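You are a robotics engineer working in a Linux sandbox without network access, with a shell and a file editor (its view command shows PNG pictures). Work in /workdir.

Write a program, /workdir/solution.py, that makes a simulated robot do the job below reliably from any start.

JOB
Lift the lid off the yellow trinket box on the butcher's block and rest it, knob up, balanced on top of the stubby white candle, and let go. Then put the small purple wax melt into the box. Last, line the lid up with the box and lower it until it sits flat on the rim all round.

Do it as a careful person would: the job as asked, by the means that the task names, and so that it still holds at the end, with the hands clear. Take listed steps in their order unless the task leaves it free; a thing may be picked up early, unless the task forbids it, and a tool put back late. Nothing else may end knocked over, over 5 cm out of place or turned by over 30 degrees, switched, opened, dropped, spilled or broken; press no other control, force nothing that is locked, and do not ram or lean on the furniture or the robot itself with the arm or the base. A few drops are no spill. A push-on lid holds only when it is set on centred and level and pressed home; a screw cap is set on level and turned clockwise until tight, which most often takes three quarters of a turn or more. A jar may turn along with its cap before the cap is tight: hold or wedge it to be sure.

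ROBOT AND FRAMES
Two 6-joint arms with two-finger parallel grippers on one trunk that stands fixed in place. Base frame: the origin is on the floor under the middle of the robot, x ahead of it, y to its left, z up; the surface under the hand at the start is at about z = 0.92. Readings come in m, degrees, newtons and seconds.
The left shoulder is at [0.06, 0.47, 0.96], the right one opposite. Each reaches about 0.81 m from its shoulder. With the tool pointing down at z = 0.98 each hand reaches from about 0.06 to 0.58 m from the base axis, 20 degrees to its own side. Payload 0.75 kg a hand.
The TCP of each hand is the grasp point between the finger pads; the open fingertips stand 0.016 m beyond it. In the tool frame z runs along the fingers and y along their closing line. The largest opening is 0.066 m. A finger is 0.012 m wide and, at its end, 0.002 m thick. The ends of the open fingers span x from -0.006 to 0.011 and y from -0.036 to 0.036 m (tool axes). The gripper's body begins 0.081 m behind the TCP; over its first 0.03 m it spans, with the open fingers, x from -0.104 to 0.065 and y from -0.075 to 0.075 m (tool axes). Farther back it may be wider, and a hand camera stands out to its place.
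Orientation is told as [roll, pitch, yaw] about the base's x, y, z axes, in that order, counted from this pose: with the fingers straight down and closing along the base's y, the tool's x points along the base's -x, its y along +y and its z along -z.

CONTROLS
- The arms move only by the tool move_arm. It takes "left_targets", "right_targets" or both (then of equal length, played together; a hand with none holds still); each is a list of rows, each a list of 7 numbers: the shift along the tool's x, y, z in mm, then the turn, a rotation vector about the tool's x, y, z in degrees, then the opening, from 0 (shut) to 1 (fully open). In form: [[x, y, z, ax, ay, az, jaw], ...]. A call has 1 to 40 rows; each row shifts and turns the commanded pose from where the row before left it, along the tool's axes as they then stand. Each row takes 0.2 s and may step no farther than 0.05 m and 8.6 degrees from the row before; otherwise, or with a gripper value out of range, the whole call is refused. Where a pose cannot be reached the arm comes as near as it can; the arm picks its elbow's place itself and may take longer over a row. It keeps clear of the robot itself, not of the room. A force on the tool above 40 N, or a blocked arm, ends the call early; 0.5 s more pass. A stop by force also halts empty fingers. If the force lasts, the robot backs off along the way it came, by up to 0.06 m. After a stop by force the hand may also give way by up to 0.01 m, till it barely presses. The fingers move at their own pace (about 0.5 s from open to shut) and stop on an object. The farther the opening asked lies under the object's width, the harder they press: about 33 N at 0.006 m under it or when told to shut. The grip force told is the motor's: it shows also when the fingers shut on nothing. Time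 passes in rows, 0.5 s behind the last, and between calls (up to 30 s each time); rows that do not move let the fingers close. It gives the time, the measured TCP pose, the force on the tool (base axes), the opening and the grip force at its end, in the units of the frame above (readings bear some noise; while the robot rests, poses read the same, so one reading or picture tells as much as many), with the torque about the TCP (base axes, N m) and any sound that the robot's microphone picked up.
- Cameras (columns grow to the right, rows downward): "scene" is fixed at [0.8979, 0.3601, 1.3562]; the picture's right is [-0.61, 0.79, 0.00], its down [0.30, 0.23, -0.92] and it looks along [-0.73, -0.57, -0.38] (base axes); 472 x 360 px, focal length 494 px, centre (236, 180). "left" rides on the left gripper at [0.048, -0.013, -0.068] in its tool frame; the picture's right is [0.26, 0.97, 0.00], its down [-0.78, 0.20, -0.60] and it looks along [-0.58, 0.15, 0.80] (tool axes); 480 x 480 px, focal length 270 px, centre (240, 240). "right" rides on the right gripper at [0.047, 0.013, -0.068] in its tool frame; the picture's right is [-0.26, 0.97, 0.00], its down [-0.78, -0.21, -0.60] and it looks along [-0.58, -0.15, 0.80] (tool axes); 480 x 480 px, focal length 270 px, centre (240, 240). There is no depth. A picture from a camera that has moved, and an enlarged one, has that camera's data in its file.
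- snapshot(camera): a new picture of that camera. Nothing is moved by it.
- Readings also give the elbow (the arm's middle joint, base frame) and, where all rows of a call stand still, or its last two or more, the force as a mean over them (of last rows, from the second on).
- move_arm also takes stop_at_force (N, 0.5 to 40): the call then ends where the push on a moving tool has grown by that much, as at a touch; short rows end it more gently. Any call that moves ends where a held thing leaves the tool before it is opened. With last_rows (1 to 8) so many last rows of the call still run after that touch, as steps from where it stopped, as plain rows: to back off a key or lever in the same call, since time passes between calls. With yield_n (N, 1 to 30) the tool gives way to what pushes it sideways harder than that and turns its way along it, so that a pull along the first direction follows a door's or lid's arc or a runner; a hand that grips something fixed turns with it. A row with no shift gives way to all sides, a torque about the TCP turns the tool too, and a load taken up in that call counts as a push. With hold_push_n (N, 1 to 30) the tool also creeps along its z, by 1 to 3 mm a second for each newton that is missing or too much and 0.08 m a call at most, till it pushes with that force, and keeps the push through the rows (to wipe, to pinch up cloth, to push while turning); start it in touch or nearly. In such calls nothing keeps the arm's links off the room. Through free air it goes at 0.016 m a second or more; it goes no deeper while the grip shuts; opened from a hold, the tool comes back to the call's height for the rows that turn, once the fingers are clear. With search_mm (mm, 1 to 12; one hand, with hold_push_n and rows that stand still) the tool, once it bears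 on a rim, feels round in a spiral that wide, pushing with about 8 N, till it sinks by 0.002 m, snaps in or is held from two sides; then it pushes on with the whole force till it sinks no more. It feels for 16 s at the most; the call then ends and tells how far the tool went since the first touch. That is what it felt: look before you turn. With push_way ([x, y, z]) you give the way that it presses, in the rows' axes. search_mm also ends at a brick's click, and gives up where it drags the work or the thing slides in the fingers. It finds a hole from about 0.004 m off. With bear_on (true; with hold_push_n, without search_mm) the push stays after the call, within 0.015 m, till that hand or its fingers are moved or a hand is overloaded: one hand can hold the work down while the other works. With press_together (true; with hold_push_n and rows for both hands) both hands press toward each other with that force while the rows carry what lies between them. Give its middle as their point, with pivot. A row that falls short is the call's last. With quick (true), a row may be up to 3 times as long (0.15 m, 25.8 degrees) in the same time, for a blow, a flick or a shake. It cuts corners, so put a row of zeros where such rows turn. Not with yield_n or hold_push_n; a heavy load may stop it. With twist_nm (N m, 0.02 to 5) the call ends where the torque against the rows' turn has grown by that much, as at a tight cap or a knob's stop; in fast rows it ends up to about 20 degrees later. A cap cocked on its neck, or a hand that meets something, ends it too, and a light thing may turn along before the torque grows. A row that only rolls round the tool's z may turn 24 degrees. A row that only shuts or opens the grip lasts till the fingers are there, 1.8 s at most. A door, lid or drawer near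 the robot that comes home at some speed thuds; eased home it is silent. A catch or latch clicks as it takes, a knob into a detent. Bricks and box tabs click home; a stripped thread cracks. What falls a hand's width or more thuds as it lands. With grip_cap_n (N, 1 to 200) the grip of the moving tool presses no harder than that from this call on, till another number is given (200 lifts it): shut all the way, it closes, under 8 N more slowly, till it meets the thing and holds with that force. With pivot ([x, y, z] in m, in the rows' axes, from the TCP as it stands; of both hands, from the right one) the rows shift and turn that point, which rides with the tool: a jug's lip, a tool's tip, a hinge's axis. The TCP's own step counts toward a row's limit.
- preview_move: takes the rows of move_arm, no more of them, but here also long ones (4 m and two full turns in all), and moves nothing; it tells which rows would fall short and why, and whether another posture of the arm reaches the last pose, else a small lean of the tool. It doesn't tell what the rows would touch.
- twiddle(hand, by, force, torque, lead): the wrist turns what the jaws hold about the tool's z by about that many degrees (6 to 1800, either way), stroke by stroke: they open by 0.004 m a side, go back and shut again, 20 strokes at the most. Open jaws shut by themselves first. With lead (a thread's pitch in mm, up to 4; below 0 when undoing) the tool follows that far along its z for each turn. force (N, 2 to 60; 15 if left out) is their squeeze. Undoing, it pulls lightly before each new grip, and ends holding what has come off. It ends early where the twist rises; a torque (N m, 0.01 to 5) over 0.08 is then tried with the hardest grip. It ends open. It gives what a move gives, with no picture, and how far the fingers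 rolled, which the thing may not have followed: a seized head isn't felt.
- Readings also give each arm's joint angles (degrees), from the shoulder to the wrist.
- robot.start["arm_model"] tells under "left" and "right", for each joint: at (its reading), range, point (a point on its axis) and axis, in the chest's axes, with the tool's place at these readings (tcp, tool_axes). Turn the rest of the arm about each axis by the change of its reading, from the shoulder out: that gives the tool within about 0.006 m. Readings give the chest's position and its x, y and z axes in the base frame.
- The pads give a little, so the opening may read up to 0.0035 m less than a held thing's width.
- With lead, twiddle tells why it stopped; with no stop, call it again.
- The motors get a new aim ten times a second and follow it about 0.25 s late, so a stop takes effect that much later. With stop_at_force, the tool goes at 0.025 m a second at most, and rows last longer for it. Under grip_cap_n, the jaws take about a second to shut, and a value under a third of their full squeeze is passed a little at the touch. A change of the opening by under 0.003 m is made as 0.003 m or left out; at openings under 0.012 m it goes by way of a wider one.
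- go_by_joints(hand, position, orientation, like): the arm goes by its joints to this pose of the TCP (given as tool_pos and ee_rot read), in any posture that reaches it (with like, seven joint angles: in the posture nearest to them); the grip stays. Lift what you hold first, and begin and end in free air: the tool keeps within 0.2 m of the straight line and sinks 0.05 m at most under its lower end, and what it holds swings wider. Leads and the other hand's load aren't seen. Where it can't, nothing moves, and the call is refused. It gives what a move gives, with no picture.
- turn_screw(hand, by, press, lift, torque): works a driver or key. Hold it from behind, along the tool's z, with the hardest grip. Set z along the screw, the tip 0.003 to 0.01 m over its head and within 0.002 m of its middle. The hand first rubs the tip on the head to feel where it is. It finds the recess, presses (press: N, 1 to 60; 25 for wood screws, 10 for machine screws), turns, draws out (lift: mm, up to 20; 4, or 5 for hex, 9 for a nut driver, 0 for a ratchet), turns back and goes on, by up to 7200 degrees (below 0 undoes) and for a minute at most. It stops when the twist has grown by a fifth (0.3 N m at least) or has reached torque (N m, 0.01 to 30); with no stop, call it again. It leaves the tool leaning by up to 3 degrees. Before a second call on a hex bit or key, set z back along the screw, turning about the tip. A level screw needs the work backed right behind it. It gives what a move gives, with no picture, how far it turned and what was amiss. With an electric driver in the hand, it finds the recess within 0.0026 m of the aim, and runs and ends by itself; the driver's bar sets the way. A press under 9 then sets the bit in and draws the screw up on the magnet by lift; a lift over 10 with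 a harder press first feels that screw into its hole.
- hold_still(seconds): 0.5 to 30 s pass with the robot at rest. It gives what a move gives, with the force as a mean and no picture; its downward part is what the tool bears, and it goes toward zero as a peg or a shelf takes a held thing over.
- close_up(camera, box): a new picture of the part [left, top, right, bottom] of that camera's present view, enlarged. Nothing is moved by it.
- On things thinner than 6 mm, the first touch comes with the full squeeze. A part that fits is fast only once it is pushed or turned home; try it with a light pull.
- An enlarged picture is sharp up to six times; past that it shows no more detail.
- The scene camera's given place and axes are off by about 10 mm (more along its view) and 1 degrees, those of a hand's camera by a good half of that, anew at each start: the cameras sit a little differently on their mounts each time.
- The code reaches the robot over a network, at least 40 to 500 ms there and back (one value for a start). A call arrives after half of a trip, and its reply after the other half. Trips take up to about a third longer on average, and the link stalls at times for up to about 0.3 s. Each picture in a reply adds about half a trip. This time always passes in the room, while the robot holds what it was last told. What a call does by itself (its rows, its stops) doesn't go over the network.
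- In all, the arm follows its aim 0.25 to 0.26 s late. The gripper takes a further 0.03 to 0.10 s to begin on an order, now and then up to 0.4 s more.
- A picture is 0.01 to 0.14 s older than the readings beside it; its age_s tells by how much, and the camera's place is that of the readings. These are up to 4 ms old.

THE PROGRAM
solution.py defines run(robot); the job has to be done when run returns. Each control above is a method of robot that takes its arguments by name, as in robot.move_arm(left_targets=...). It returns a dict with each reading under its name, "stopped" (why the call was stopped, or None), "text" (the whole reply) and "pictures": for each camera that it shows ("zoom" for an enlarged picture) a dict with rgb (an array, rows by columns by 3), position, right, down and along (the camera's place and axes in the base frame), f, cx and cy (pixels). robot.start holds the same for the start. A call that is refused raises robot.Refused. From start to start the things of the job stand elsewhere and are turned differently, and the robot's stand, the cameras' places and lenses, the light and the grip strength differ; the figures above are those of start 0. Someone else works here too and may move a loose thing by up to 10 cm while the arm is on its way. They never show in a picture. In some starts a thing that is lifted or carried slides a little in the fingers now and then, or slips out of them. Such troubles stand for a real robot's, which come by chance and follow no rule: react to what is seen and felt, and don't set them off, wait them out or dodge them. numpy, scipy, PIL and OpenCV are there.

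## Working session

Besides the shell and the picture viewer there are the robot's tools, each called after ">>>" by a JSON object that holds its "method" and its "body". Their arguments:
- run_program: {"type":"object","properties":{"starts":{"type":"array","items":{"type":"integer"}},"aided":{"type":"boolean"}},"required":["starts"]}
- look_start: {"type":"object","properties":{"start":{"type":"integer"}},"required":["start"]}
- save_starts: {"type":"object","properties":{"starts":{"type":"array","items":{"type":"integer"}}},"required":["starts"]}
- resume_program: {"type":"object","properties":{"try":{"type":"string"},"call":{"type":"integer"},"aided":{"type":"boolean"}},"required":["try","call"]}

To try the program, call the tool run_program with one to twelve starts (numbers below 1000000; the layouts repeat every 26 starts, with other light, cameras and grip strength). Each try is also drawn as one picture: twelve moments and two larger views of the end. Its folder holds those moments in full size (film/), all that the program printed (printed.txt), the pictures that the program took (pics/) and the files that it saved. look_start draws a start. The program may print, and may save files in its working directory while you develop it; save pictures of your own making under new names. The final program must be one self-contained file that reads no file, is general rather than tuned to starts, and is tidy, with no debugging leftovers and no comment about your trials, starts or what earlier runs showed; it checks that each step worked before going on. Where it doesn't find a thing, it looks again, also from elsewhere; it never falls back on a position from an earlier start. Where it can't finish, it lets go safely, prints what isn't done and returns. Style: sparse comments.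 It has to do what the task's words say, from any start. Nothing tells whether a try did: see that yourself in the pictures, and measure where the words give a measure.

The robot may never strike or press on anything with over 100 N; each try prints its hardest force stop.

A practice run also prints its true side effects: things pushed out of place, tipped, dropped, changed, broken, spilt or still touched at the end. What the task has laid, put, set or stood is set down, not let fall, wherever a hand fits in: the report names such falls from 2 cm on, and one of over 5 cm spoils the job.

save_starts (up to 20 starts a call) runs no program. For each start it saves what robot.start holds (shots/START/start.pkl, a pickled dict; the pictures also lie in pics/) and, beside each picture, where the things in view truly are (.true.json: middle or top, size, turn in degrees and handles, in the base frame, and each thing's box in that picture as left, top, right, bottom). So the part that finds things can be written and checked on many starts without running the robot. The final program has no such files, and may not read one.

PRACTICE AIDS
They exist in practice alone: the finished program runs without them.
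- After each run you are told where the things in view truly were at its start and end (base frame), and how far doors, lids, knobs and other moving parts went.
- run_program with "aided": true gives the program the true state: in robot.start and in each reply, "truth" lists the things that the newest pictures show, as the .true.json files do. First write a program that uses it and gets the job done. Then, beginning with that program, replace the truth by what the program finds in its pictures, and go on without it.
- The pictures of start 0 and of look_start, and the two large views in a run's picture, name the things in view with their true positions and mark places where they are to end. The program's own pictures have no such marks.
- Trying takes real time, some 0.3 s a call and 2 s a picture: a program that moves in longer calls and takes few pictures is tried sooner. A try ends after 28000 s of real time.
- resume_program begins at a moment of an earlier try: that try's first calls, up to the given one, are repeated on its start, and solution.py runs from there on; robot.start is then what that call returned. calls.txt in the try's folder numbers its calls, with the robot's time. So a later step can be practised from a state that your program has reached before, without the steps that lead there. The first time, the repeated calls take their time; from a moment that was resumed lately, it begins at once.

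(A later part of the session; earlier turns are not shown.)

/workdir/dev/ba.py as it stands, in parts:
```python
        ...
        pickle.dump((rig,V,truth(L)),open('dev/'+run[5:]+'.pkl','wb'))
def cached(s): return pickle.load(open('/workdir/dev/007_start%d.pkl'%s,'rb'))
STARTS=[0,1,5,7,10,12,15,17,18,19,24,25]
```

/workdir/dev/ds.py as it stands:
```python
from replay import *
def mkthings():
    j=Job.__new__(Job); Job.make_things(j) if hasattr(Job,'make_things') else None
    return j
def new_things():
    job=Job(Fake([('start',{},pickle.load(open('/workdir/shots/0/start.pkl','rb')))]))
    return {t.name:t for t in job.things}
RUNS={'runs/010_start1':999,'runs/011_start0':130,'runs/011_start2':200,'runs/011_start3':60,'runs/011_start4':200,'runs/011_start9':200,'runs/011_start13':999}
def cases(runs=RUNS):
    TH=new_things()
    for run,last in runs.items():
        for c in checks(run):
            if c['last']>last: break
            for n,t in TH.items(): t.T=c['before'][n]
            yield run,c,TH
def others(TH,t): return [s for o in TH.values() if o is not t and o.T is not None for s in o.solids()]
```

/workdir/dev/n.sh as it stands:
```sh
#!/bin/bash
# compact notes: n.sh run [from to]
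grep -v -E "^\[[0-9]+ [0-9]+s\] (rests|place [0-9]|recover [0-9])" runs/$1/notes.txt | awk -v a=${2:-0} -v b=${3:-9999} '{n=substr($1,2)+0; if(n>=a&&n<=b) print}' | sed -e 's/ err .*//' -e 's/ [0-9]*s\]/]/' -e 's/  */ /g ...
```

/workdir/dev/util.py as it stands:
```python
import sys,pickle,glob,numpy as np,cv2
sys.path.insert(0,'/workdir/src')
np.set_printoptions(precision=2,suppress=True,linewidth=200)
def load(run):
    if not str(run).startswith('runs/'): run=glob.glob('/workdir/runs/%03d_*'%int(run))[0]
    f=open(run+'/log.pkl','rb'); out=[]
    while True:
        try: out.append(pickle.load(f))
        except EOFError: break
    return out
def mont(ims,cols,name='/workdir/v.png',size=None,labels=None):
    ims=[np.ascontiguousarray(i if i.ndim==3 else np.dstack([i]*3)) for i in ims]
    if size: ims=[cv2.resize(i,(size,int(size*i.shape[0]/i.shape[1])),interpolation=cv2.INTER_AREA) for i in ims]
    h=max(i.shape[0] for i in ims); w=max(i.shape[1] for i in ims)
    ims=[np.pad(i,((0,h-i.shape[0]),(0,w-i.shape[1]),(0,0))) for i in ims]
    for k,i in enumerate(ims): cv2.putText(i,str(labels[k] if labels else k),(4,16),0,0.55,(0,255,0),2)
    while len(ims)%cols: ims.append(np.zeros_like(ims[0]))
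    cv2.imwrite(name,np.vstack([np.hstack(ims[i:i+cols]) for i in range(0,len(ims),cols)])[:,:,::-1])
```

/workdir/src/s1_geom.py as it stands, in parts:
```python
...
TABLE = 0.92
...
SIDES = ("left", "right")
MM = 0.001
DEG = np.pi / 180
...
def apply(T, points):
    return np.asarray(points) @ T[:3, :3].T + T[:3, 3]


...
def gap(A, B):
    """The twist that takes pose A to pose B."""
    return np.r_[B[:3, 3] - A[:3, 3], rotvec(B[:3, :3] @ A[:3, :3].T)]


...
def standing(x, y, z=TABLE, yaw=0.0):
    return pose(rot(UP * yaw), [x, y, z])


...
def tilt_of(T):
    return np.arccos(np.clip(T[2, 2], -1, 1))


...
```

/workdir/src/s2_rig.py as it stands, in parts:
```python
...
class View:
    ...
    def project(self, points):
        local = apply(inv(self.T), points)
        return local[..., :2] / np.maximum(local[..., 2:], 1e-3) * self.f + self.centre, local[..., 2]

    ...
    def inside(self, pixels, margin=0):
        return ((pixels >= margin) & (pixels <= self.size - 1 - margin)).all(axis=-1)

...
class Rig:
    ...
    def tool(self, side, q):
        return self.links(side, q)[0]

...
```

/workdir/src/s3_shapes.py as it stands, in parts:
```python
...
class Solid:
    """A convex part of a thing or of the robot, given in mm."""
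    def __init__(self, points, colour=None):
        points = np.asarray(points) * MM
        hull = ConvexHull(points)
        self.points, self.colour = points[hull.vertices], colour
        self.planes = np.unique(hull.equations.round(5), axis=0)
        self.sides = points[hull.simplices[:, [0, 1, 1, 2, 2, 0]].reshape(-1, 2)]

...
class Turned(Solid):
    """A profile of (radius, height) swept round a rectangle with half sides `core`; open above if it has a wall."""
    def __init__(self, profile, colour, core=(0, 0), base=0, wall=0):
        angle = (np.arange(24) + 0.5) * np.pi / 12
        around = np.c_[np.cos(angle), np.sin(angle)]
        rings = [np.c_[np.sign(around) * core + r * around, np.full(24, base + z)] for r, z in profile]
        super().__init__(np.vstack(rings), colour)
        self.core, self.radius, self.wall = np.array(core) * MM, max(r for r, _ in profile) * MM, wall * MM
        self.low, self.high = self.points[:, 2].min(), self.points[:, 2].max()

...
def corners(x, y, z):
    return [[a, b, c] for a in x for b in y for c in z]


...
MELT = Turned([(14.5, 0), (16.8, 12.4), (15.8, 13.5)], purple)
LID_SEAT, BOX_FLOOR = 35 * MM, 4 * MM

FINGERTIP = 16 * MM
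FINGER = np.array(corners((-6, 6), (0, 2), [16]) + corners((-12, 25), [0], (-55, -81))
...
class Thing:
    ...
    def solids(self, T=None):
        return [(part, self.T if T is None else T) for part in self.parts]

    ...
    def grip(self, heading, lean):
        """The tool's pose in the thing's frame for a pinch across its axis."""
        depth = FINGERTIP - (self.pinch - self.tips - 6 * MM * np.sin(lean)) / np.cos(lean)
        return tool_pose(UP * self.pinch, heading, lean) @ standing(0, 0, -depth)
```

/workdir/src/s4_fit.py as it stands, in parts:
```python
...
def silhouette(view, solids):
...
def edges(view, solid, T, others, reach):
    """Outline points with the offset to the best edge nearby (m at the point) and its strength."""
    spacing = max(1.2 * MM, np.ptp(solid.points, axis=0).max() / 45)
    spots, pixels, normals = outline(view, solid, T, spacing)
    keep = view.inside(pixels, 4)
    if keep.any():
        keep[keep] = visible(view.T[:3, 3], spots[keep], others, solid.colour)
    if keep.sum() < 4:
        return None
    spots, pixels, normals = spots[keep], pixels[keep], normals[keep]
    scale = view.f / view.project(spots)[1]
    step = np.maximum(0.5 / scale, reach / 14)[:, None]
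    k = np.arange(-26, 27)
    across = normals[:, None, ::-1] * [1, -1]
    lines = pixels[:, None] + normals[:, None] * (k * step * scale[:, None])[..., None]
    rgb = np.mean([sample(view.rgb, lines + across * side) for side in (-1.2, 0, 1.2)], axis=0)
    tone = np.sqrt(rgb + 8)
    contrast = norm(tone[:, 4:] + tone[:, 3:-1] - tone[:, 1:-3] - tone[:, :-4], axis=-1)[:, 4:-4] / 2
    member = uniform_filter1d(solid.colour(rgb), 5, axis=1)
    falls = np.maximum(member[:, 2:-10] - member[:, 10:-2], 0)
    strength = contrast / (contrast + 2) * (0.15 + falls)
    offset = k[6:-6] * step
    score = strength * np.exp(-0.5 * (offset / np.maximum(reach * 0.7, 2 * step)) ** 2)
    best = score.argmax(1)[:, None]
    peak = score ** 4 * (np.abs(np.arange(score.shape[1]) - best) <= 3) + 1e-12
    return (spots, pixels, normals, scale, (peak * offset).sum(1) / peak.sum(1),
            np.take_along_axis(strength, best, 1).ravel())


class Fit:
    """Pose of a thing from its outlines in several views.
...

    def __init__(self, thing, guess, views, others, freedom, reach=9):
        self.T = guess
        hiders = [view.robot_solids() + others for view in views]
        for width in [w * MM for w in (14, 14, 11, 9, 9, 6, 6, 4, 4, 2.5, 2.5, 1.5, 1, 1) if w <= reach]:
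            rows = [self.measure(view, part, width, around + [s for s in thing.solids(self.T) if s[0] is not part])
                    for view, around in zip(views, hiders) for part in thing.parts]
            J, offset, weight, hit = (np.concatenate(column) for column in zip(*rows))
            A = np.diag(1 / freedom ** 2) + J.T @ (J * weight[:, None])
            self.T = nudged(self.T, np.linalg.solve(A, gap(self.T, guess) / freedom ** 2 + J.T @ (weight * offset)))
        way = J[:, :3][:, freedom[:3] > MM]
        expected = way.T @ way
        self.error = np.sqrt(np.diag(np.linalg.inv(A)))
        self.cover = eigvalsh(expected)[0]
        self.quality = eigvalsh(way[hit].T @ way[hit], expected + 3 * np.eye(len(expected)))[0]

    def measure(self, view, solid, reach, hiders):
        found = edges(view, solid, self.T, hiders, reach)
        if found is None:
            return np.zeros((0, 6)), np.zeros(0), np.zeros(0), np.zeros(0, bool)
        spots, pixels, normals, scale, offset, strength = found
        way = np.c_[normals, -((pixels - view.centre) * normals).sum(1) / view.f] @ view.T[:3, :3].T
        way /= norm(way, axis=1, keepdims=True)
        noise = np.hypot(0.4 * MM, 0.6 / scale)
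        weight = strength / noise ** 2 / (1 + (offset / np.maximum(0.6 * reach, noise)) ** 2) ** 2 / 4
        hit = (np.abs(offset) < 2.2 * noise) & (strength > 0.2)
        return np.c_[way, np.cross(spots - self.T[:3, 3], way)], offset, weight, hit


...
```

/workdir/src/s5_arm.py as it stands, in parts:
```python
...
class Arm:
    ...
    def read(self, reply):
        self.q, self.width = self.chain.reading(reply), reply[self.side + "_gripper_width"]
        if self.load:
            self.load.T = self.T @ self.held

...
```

View /workdir/v.png

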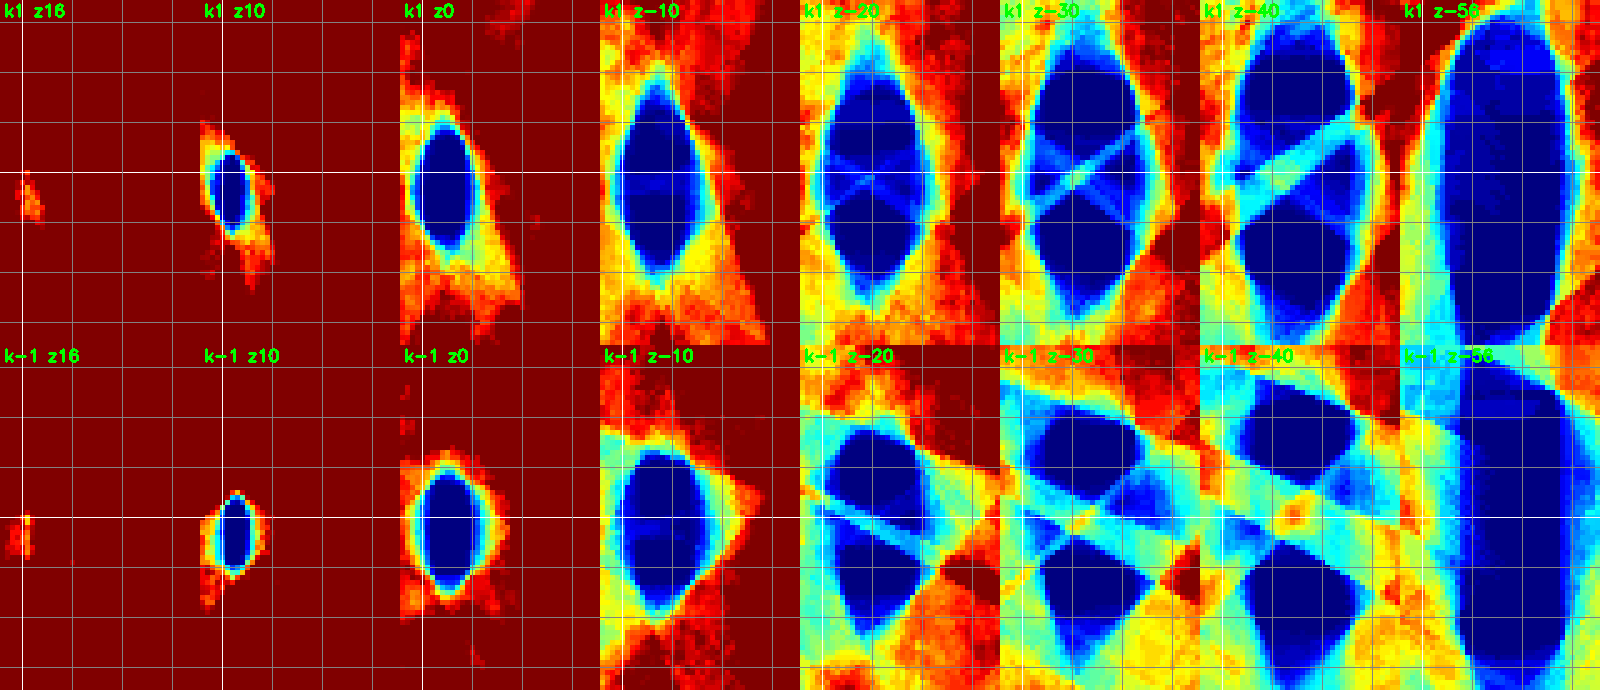

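```bash
cd /workdir && cat > dev/carve2.py <<'EOF'
from ds import *
xs,ys,zs=np.arange(-130,100,3.),np.arange(-90,91,3.),np.arange(-200,23,3.)
G=np.stack(np.meshgrid(xs,ys,zs,indexing='ij'),-1).reshape(-1,3)*MM
no=np.zeros(len(G)); n=np.zeros(len(G)); cnt=0
def add(v,side,T,S):
    global cnt
    im=cv2.GaussianBlur(v.rgb,(0,0),0.7).astype(float); bg=((im[...,0]-im[...,2]>30)&(im[...,0]>70))|(im.min(-1)>150)
    if not v.inside(v.project(apply(T,[[0,0,-0.08]]))[0],-30)[0]: return
    sil=silhouette(v,S); cnt+=1
    px,d=v.project(apply(T,G)); ok=v.inside(px,1)&(d>0.03); i=px[ok].round().astype(int)
    good=np.zeros(len(G),bool); good[ok]=~sil[i[:,1],i[:,0]]; b=np.zeros(len(G),bool); b[ok]=bg[i[:,1],i[:,0]]
    n[:]+=good; no[:]+=good&b
for run,c,TH in cases():
    S=[(p,c['after'][m]) for m,t in TH.items() if c['after'][m] is not None for p in t.parts]
    for v in c['views']:
        for side in SIDES:
            if v.camera!=side: add(v,side,c['rig'].tool(side,c['hands'][side][0]),S)
for s in STARTS:
    rig,V,tr=cached(s)
    for v in V:
        for side in SIDES:
            if v.camera!=side: add(v,side,rig.tool(side,v.hands[side][0]),[])
pickle.dump((xs,ys,zs,no,n),open('/tmp/carve2.pkl','wb')); print(cnt)
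EOF
time python dev/carve2.py; cat > /tmp/show.py <<'EOF'
import sys; sys.path.insert(0,'/workdir/dev')
from util import *
xs,ys,zs,no,n=pickle.load(open('/tmp/carve2.pkl','rb'))
F=((no)/np.maximum(n,1)).reshape(len(xs),len(ys),len(zs))
ims=[];lab=[]
def pic(s,a,b):
    im=cv2.applyColorMap(np.clip(s/0.3*255,0,255).astype(np.uint8),cv2.COLORMAP_JET)[...,::-1]
    im=cv2.resize(im,None,fx=5,fy=5,interpolation=cv2.INTER_NEAREST).copy()
    for x in range(-200,101,20):
        if a[0]<=x<=a[-1]: im[int((x-a[0])/3*5+2),:]=255 if x==0 else 130
        if b[0]<=x<=b[-1]: im[:,int((x-b[0])/3*5+2)]=255 if x==0 else 130
    return im
for z in (-56,-68,-80,-92,-104,-122,-140): ims.append(pic(F[:,:,list(zs).index(z)],xs,ys)); lab.append('z%d'%z)
ims.append(pic(F.min(1),xs,zs)); lab.append('x-z')
mont(ims,4,labels=lab)
EOF
python /tmp/show.py
```

```text
168
real	0m11.783s
user	0m19.187s
sys	0m0.819s
```

View /workdir/v.png

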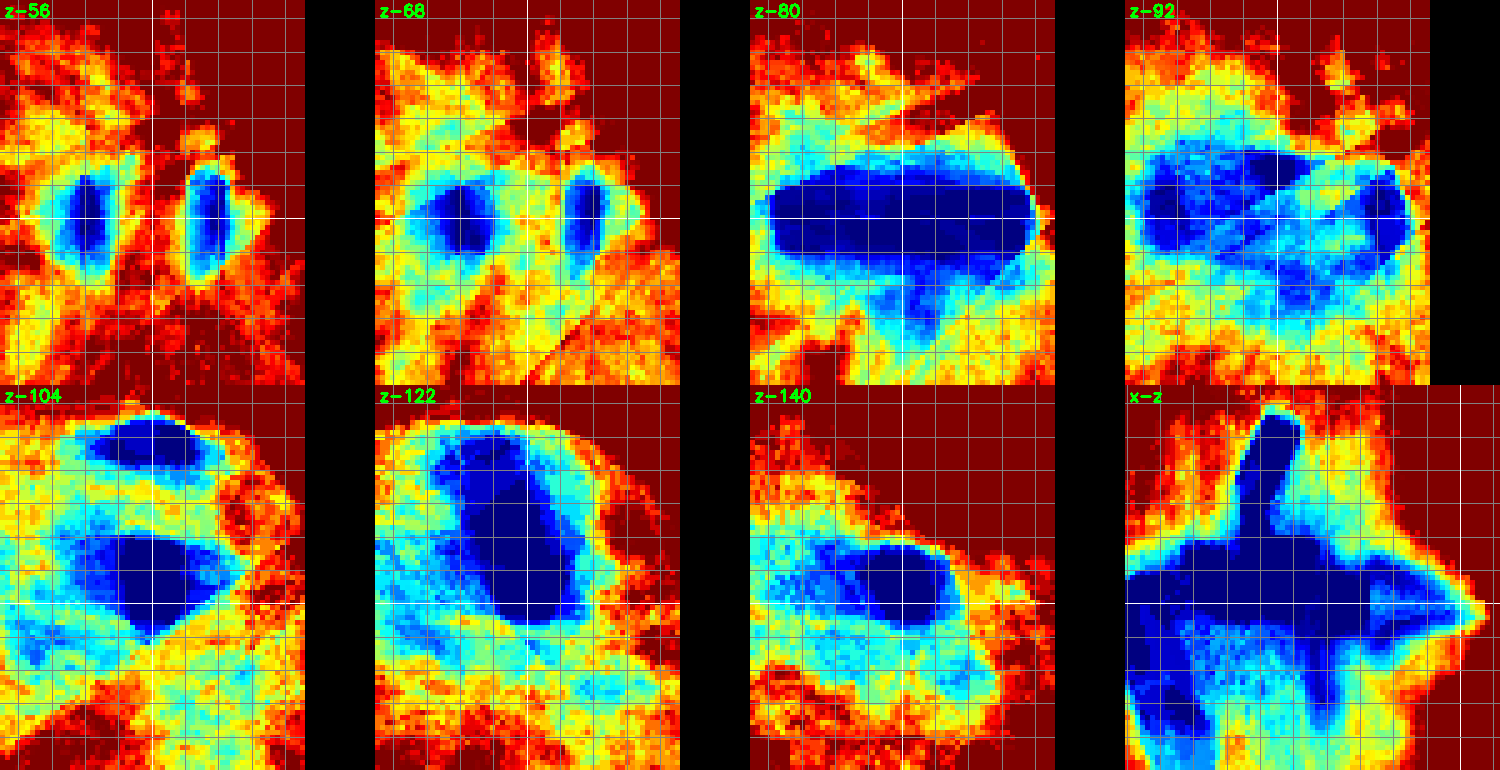

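```bash
cd /workdir && dev/n.sh 011_start2 30 400 | grep -E "fit lid|choose lid|touch_down|lower raised" | head -24; for s in 4 9 13; do echo $s; grep -E "touch_down|rests.*True" runs/011_start$s/notes.txt | sed -n '1,2p;$p' | cut -c1-120; done
```

```text
[36] fit lid q 0.90 cov 84 n3 (489.4 31.7 955.4) yaw 0.2 tilt 0.3 d (0.2 0.0 0.4) (-0.2 -0.2 0.2)
[51] fit lid q 0.81 cov 53 n3 (582.0 137.4 1032.5) yaw -15.0 tilt 0.3 d (0.3 -1.0 0.4) (0.3 -0.0 0.1)
[56] fit lid q 0.82 cov 52 n3 (582.6 138.3 1012.9) yaw -15.0 tilt 0.3 d (-0.2 -0.1 -0.3) (0.0 0.0 0.1)
[58] touch_down 0.0s off (0.2 -0.2 0.1)(-0.1 -0.1 -0.1)
[64] fit lid q 0.88 cov 97 n3 (583.7 138.2 1005.1) yaw -14.9 tilt 0.3 d (0.8 0.4 0.0) (0.4 0.1 0.2)
[101] lower raised Setback('the left hand does not settle')
[120] touch_down 0.0s off (0.9 0.3 0.4)(-0.1 0.1 0.3)
[165] lower raised Setback('the left hand does not settle')
[186] touch_down 0.0s off (0.7 -1.6 0.5)(-0.3 -0.0 0.0)
[219] fit lid q 0.00 cov -0 n3 (583.8 138.4 1005.5) yaw -19.0 tilt 7.5 d (0.1 0.2 0.4) (1.6 7.3 -4.0)
[230] lower raised Setback('the left hand does not settle')
[250] touch_down 0.0s off (-0.1 0.3 0.4)(-0.3 -0.1 0.0)
[281] touch_down 0.0s off (0.5 -0.5 0.5)(0.0 0.0 0.0)
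[315] touch_down 0.0s off (-0.2 0.4 0.3)(0.3 -0.1 0.1)
4
[58 117s] touch_down 0.0s off (0.7 -1.1 -0.1)(-0.5 -0.5 -0.1)
[64 122s] rests 0.0s True (0.8 -1.8 85.4) yaw 14.5 tilt 0.4
[200 374s] touch_down 0.0s off (0.8 -0.2 0.6)(-0.2 -0.3 0.2)
9
[56 91s] touch_down 0.0s off (0.0 -0.6 0.5)(0.0 -0.2 -0.1)
[62 96s] rests 0.0s True (1.3 -0.7 85.5) yaw -15.5 tilt 0.2
[331 436s] touch_down 0.0s off (-0.3 0.1 0.2)(0.1 -0.3 0.1)
13
[62 99s] touch_down 0.0s off (0.9 -0.0 0.3)(-0.1 -0.3 0.1)
[68 104s] rests 0.0s True (0.5 -0.2 85.0) yaw 15.2 tilt 0.3
[151 210s] rests 0.0s True (0.3 -0.3 35.2) yaw -0.1 tilt 0.2
```

```bash
cd /workdir && cp -r src src_v1 && python - <<'EOF'
p='/workdir/src/s3_shapes.py'; s=open(p).read()
a=s.index("FINGERTIP = 16"); b=s.index("LIMB =")
s=s[:a]+'''FINGERTIP, PAD_MIDDLE = 16 * MM, 2.5 * MM
FINGER = np.array(corners((-2.5, 7.5), (0, 2), [16]) + corners((-7, 12), (0, 9), [0])
                  + corners((-20, 22), (3, 24), [-40]) + corners((-24, 26), (6, 28), (-56, -78)))
FINGERS = [(k, Solid(FINGER * [1, k, 1])) for k in (1, -1)]
PALM = [Solid(corners(*spans)) for spans in (
    ((-32, 28), (-76, 76), (-102, -77)),
    ((-40, 32), (-32, 32), (-225, -100)),
    ((-112, -30), (-35, 35), (-140, -90)),
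    ((25, 65), (-22, 22), (-98, -70)))]
'''+s[b:]
s=s.replace("LID_SEAT, BOX_FLOOR = 35 * MM, 4 * MM","MELT_TOP = Turned([(16.2, 13), (16.2, 13.2)], purple)\nLID_SEAT, BOX_FLOOR = 35 * MM, 5 * MM")
s=s.replace("self.tips - 6 * MM * np.sin(lean)","self.tips - 5 * MM * np.sin(lean)").replace("@ standing(0, 0, -depth)","@ standing(-PAD_MIDDLE, 0, -depth)")
open(p,'w').write(s)
p='/workdir/src/s4_fit.py'; s=open(p).read()
s=s.replace('''    """Outline points with the offset to the best edge nearby (m at the point) and its strength."""''','''    """Outline points: the offset (m) to the best edge nearby, its strength, and whether they lie on an edge."""''')
s=s.replace('''    step = np.maximum(0.5 / scale, reach / 14)[:, None]
''','''    noise = np.hypot(0.4 * MM, 0.6 / scale)
    step = np.maximum(0.5 / scale, max(reach / 14, 0.25 * MM))[:, None]
''')
s=s.replace('''    return (spots, pixels, normals, scale, (peak * offset).sum(1) / peak.sum(1),
            np.take_along_axis(strength, best, 1).ravel())''','''    crest = (contrast >= np.roll(contrast, 1, 1)) & (contrast >= np.roll(contrast, -1, 1))
    off = np.abs(offset) / noise[:, None]
    hit = (contrast * crest * (off < 2.2)).max(1) > np.maximum(0.8, 0.6 * (contrast * (off < 6.6)).max(1))
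    return (spots, pixels, normals, noise, (peak * offset).sum(1) / peak.sum(1),
            np.take_along_axis(strength, best, 1).ravel(), hit)''')
s=s.replace("spots, pixels, normals, scale, offset, strength = found","spots, pixels, normals, noise, offset, strength, hit = found")
s=s.replace("        noise = np.hypot(0.4 * MM, 0.6 / scale)\n        weight","        weight")
s=s.replace("        hit = (np.abs(offset) < 2.2 * noise) & (strength > 0.2)\n","")
s=s.replace("def __init__(self, thing, guess, views, others, freedom, reach=9):","def __init__(self, parts, guess, views, others, freedom, reach):")
s=s.replace("around + [s for s in thing.solids(self.T) if s[0] is not part])\n                    for view, around in zip(views, hiders) for part in thing.parts]","around + [(p, self.T) for p in parts if p is not part])\n                    for view, around in zip(views, hiders) for part in parts]")
open(p,'w').write(s)
EOF
cat > dev/t13.py <<'EOF'
from ds import *
rng=np.random.default_rng(0); R={}
for run,c,TH in cases():
    t=TH['wax melt']
    if t.T is None or 'wax melt' not in c['needed']: continue
    held=c['load']=='wax melt'; oth=others(TH,t); G=t.T
    if tilt_of(G)>5*DEG: continue
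    fr=np.r_[4*MM,4*MM,4*MM if held else 1*MM,1e-5,1e-5,1e-5]; line=''
    for parts in ([MELT],[MELT_TOP]):
        for reach in (2.5,9):
            f=Fit(parts,G,c['views'],oth,fr,reach); line+=' | %.2f %2.0f %s'%(f.quality,f.cover,' '.join('%4.1f'%x for x in gap(G,f.T)[:3]/MM))
    print(run[-2:],c['last'],'H' if held else ' ',len(c['views']),'%3.0f'%((G[2,3]-TABLE)/MM),line)
EOF
python dev/t13.py
```

```text
t1 71   3  -0  | 0.00 82 -0.3 -0.2 -0.1 | 0.02 83 -1.5 -1.7 -0.2 | 0.00 65  0.0  0.1 -0.2 | 0.02 64 -0.9  1.2 -0.2
t1 85   3  -0  | 0.94 81 -0.0 -0.1  0.0 | 0.94 81 -0.0 -0.1  0.0 | 0.71 67 -0.0 -0.1 -0.0 | 0.71 67 -0.0 -0.1 -0.0
t1 90   1  -0  | 0.88 22 -0.4  0.3  0.2 | 0.88 22 -0.4  0.3  0.2 | 0.58 19 -1.3 -0.6  0.8 | 0.66 19 -1.5 -0.9  0.9
t1 99 H 3  50  | 0.85 35  0.5 -0.3  0.9 | 0.85 35  0.5 -0.3  0.9 | 0.44 22  0.6 -0.1  0.8 | 0.45 22  0.6 -0.1  0.8
t1 108 H 3  59  | 0.84 34  0.6 -0.6  0.7 | 0.84 34  0.6 -0.6  0.7 | 0.46 22  0.7 -0.3  0.5 | 0.45 22  0.7 -0.5  0.6
t1 117 H 3  13  | 0.75 10  0.2  0.1  0.1 | 0.75 10  0.2  0.1  0.1 | 0.49 10  0.1 -0.0  0.1 | 0.49 10  0.1 -0.0  0.1
t1 127   3   6  | 0.88 55 -1.8 -0.3 -0.7 | 0.88 55 -1.8 -0.3 -0.7 | 0.85 48 -1.9 -0.5 -0.6 | 0.84 48 -1.9 -0.5 -0.6
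t2 69   3  -0  | 0.93 88 -0.1 -0.4  0.2 | 0.92 88 -0.1 -0.4  0.2 | 0.65 68 -0.2 -0.3  0.3 | 0.64 68 -0.2 -0.3  0.3
t2 74   1   0  | 0.87 26 -0.5  0.1  0.3 | 0.87 26 -0.5  0.1  0.3 | 0.72 22 -1.9  0.8  1.2 | 0.73 22 -2.3  1.0  1.4
t2 83 H 3  56  | 0.79 43 -0.4 -0.2  0.8 | 0.79 43 -0.4 -0.2  0.8 | 0.48 24 -0.4  0.1  0.8 | 0.48 24 -0.4  0.1  0.8
t2 90 H 3  12  | 0.85 19 -0.1 -0.1 -0.2 | 0.85 19 -0.1 -0.1 -0.2 | 0.80 15 -0.1  0.0 -0.2 | 0.80 15 -0.1  0.0 -0.2
t2 110 H 3  11  | 0.37 38 -0.5  0.6 -0.4 | 0.28 38 -1.6  3.1  0.5 | 0.32 34 -0.7 -0.5 -0.6 | 0.23 35 -0.3 -2.2 -2.4
t2 117 H 3   8  | 0.89 47  0.1  0.2  0.1 | 0.89 47  0.1  0.2  0.1 | 0.52 35  0.2  0.2  0.1 | 0.52 35  0.2  0.3  0.0
t2 126   3   0  | 0.93 76  0.0  0.8 -0.2 | 0.94 76  0.0  0.8 -0.2 | 0.59 69 -0.2  1.1 -0.2 | 0.58 69 -0.2  1.1 -0.2
t2 133   3   0  | 0.88 82 -0.1 -0.1  0.0 | 0.88 82 -0.1 -0.1  0.0 | 0.67 66 -0.1  0.2  0.1 | 0.66 66 -0.1  0.2  0.0
t2 138   1   0  | 0.84 25 -0.2 -0.1  0.0 | 0.84 25 -0.2 -0.1  0.0 | 0.67 22 -1.3  1.2  0.8 | 0.53 22 -1.4  1.4  0.9
t2 147 H 3  61  | 0.85 46 -0.4 -0.0  0.2 | 0.85 46 -0.4 -0.0  0.2 | 0.41 29 -0.3  0.2  0.2 | 0.41 29 -0.3  0.2  0.2
t2 154 H 3  12  | 0.84 22 -0.0 -0.4  0.3 | 0.84 22 -0.0 -0.4  0.3 | 0.84 19 -0.0 -0.3  0.3 | 0.84 19 -0.0 -0.3  0.3
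t2 174 H 3  12  | 0.38 38 -0.5  0.6 -0.5 | 0.22 37 -1.2  2.5  0.3 | 0.35 34 -0.3 -0.5 -0.9 | 0.22 35 -0.2 -2.0 -2.5
t2 184 H 3   8  | 0.91 47 -0.4  0.1 -0.1 | 0.92 47 -0.4  0.1 -0.1 | 0.46 38 -0.2  0.2 -0.1 | 0.44 37 -0.3  0.5 -0.3
t2 192   3   1  | 0.93 77  0.1  0.7 -0.4 | 0.93 77  0.1  0.7 -0.4 | 0.64 69 -0.1  1.1 -0.5 | 0.64 69 -0.1  1.1 -0.5
t2 199   3   0  | 0.91 82 -0.1 -0.2  0.1 | 0.91 82 -0.1 -0.2  0.1 | 0.61 66 -0.1  0.1  0.1 | 0.62 66 -0.1  0.1  0.1
t4 69   3   0  | 0.95 86 -0.1  0.1 -0.1 | 0.95 86 -0.1  0.1 -0.1 | 0.68 63 -0.2  0.4 -0.0 | 0.67 63 -0.2  0.4 -0.0
t4 74   1  -0  | 0.85 23  0.1 -0.1 -0.4 | 0.85 23  0.1 -0.1 -0.4 | 0.60 20 -1.0  1.1  0.4 | 0.62 20 -1.1  1.1  0.4
t4 83 H 3  60  | 0.92 38 -0.5 -0.1 -0.2 | 0.92 38 -0.5 -0.1 -0.2 | 0.40 22 -0.2  0.2  0.0 | 0.40 22 -0.2  0.2  0.0
t4 89 H 3  12  | 0.83 17  0.1 -0.1  0.1 | 0.83 17  0.1 -0.1  0.1 | 0.69 12  0.2 -0.0  0.1 | 0.69 12  0.2 -0.0  0.1
t4 109 H 3  15  | 0.11 24 -2.1  3.0 -1.5 | 0.45 25 -6.1 -1.8 -1.1 | 0.06 14 -0.2  1.5 -1.2 | 0.39 12 -7.5 -2.0 -0.6
t4 115 H 3   8  | 0.82 18 -0.3 -0.4  0.1 | 0.82 18 -0.3 -0.4  0.1 | 0.63 11  0.4  0.7 -0.5 | 0.65 11  0.5  0.7 -0.5
t4 124   3  -0  | 0.96 77 -0.2 -1.2 -0.1 | 0.96 77 -0.2 -1.2 -0.1 | 0.59 60 -0.5 -1.4  0.2 | 0.59 60 -0.5 -1.4  0.2
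t4 130   3  -0  | 0.95 68  0.3  0.3  0.2 | 0.95 68  0.3  0.3  0.2 | 0.69 58  0.1  0.8  0.2 | 0.68 58  0.1  0.8  0.2
t4 135   1  -0  | 0.82 24  0.3  0.2 -0.6 | 0.82 24  0.3  0.2 -0.6 | 0.40 20 -0.8  1.3  0.2 | 0.40 20 -0.8  1.4  0.2
t4 149   3   0  | 0.89 67  0.2 -0.1 -0.2 | 0.89 67  0.2 -0.1 -0.2 | 0.61 57  0.0  0.5 -0.1 | 0.61 57  0.0  0.5 -0.1
t4 153   1  -0  | 0.83 24  0.1  0.0 -0.6 | 0.83 24  0.1  0.0 -0.6 | 0.49 21 -1.1  1.2  0.3 | 0.51 21 -1.1  1.2  0.3
t4 162 H 3  60  | 0.89 41 -0.2 -1.4  0.3 | 0.89 41 -0.2 -1.4  0.3 | 0.36 21 -0.1 -1.0  0.5 | 0.36 20 -0.1 -1.0  0.5
t4 167 H 3  12  | 0.79 13 -0.0  0.2  0.1 | 0.79 13 -0.1  0.2  0.1 | 0.74  9  0.1  0.3  0.2 | 0.75 10  0.1  0.3  0.2
t4 187 H 3  14  | 0.10 26 -1.6  2.6 -1.3 | 0.45 25 -7.1 -2.2 -0.6 | 0.06 14 -0.9  1.8 -0.9 | 0.42 13 -7.8 -2.5 -0.2
t4 196 H 3   9  | 0.82 19 -0.3 -0.8  0.8 | 0.80 19 -0.3 -0.8  0.8 | 0.66 11  0.4  0.2  0.1 | 0.66 11  0.4  0.2  0.1
t9 67   3  -0  | 0.93 98 -0.1 -0.0 -0.1 | 0.93 98 -0.1 -0.0 -0.1 | 0.74 77 -0.2  0.1 -0.0 | 0.75 77 -0.2  0.1 -0.0
t9 72   1  -0  | 0.91 33  0.0 -0.2  0.4 | 0.91 33  0.0 -0.2  0.4 | 0.78 28 -0.7 -1.2  1.2 | 0.79 28 -0.9 -1.3  1.3
t9 80 H 3  26  | 0.91 32 -0.5  0.1  0.2 | 0.91 32 -0.5  0.1  0.2 | 0.42 21  0.1  0.5 -0.4 | 0.46 21  0.2  0.8 -0.6
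t9 86 H 3   8  | 0.90 33  0.3 -0.3 -0.5 | 0.90 33  0.3 -0.3 -0.5 | 0.40 21  0.8  0.1 -1.3 | 0.61 22  1.0  0.4 -1.6
t9 97   3   0  | 0.93 79 -0.1  0.1 -0.1 | 0.93 79 -0.1  0.1 -0.1 | 0.75 67 -0.2  0.1  0.0 | 0.74 67 -0.3  0.1  0.0
t9 103   3   0  | 0.91 79  0.3 -0.2 -0.0 | 0.91 79  0.3 -0.2 -0.0 | 0.73 66  0.1 -0.1  0.0 | 0.73 66  0.1 -0.2  0.0
t9 108   1  -0  | 0.92 34 -0.1  0.4 -0.1 | 0.92 34 -0.1  0.4 -0.1 | 0.76 28 -1.1 -1.0  0.9 | 0.77 28 -1.2 -1.1  1.0
t9 116 H 3  26  | 0.91 33 -0.6  0.2  0.3 | 0.91 33 -0.6  0.2  0.4 | 0.52 21 -0.1  0.4 -0.2 | 0.52 22  0.1  0.7 -0.5
t9 123 H 3   7  | 0.90 34  0.1  0.0 -0.3 | 0.90 34  0.1  0.0 -0.3 | 0.45 22  0.4  0.2 -0.9 | 0.58 23  0.7  0.7 -1.5
t9 131   3  -0  | 0.93 80 -0.1  0.2 -0.0 | 0.93 80 -0.1  0.2 -0.0 | 0.75 67 -0.2  0.2  0.1 | 0.75 67 -0.2  0.2  0.1
t9 137   3  -0  | 0.93 79 -0.0  0.1  0.0 | 0.93 79 -0.0  0.1  0.0 | 0.73 66 -0.0  0.1  0.1 | 0.73 66 -0.1  0.1  0.1
t9 145   1   0  | 0.92 34  0.3  0.1 -0.4 | 0.92 34  0.3  0.1 -0.4 | 0.81 28 -0.8 -1.3  0.7 | 0.82 28 -0.9 -1.4  0.8
t9 153 H 3  28  | 0.92 34 -0.2  0.4  0.1 | 0.92 34 -0.2  0.4  0.1 | 0.59 22  0.1  0.4 -0.2 | 0.59 23  0.4  0.8 -0.7
t9 158 H 3   8  | 0.91 34  0.1 -0.1 -0.3 | 0.90 34  0.1 -0.1 -0.3 | 0.37 22  0.5  0.1 -1.1 | 0.57 23  0.7  0.3 -1.4
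t9 169   3  -0  | 0.94 79 -0.2 -0.2 -0.0 | 0.94 79 -0.2 -0.2 -0.0 | 0.72 67 -0.3 -0.3  0.1 | 0.71 67 -0.3 -0.3  0.1
t9 175   3  -0  | 0.93 79  0.2 -0.1  0.0 | 0.93 79  0.2 -0.1  0.0 | 0.76 66  0.1 -0.2  0.1 | 0.77 66  0.1 -0.2  0.1
t9 180   1  -0  | 0.92 34  0.3  0.6 -0.6 | 0.92 34  0.3  0.6 -0.6 | 0.77 28 -0.9 -0.8  0.6 | 0.78 28 -0.9 -1.0  0.7
t9 188 H 3  27  | 0.92 32 -1.1 -0.5 -0.0 | 0.91 32 -1.1 -0.5  0.0 | 0.51 21 -0.7 -0.5 -0.5 | 0.58 21 -0.5 -0.4 -0.7
t9 195 H 3   7  | 0.86 34  0.3  0.2 -0.0 | 0.86 34  0.3  0.2 -0.0 | 0.34 22  0.4 -0.1 -0.2 | 0.45 22  0.7  0.3 -0.7
13 73   3  -0  | 0.94 93 -0.1 -0.2 -0.1 | 0.94 93 -0.1 -0.2 -0.1 | 0.72 70 -0.2 -0.1 -0.0 | 0.72 70 -0.2 -0.1 -0.0
13 81   1  -0  | 0.73 15 -0.4  0.6  0.2 | 0.73 15 -0.4  0.6  0.2 | 0.60 12 -0.4  0.4  0.2 | 0.59 12 -1.4  1.3  0.6
13 90 H 3  61  | 0.67 41 -0.2 -1.6  0.4 | 0.67 41 -0.2 -1.7  0.4 | 0.31 24  0.1 -1.1  0.3 | 0.31 26 -0.1 -1.2  0.4
13 99 H 3  64  | 0.80 43 -0.4 -1.7  0.3 | 0.78 43 -0.4 -1.8  0.3 | 0.40 26 -0.3 -1.1  0.2 | 0.40 26 -0.6 -1.4  0.3
13 109 H 3  11  | 0.77 10 -0.0  0.1  0.6 | 0.79 11 -0.1  0.1  0.6 | 0.56 15 -0.2 -0.0  0.6 | 0.56 15 -0.2 -0.0  0.6
13 119   3   6  | 0.84 52  0.4  0.3 -1.1 | 0.83 52  0.4  0.3 -1.1 | 0.83 46  0.2  0.3 -0.9 | 0.83 46  0.2  0.3 -0.9
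```

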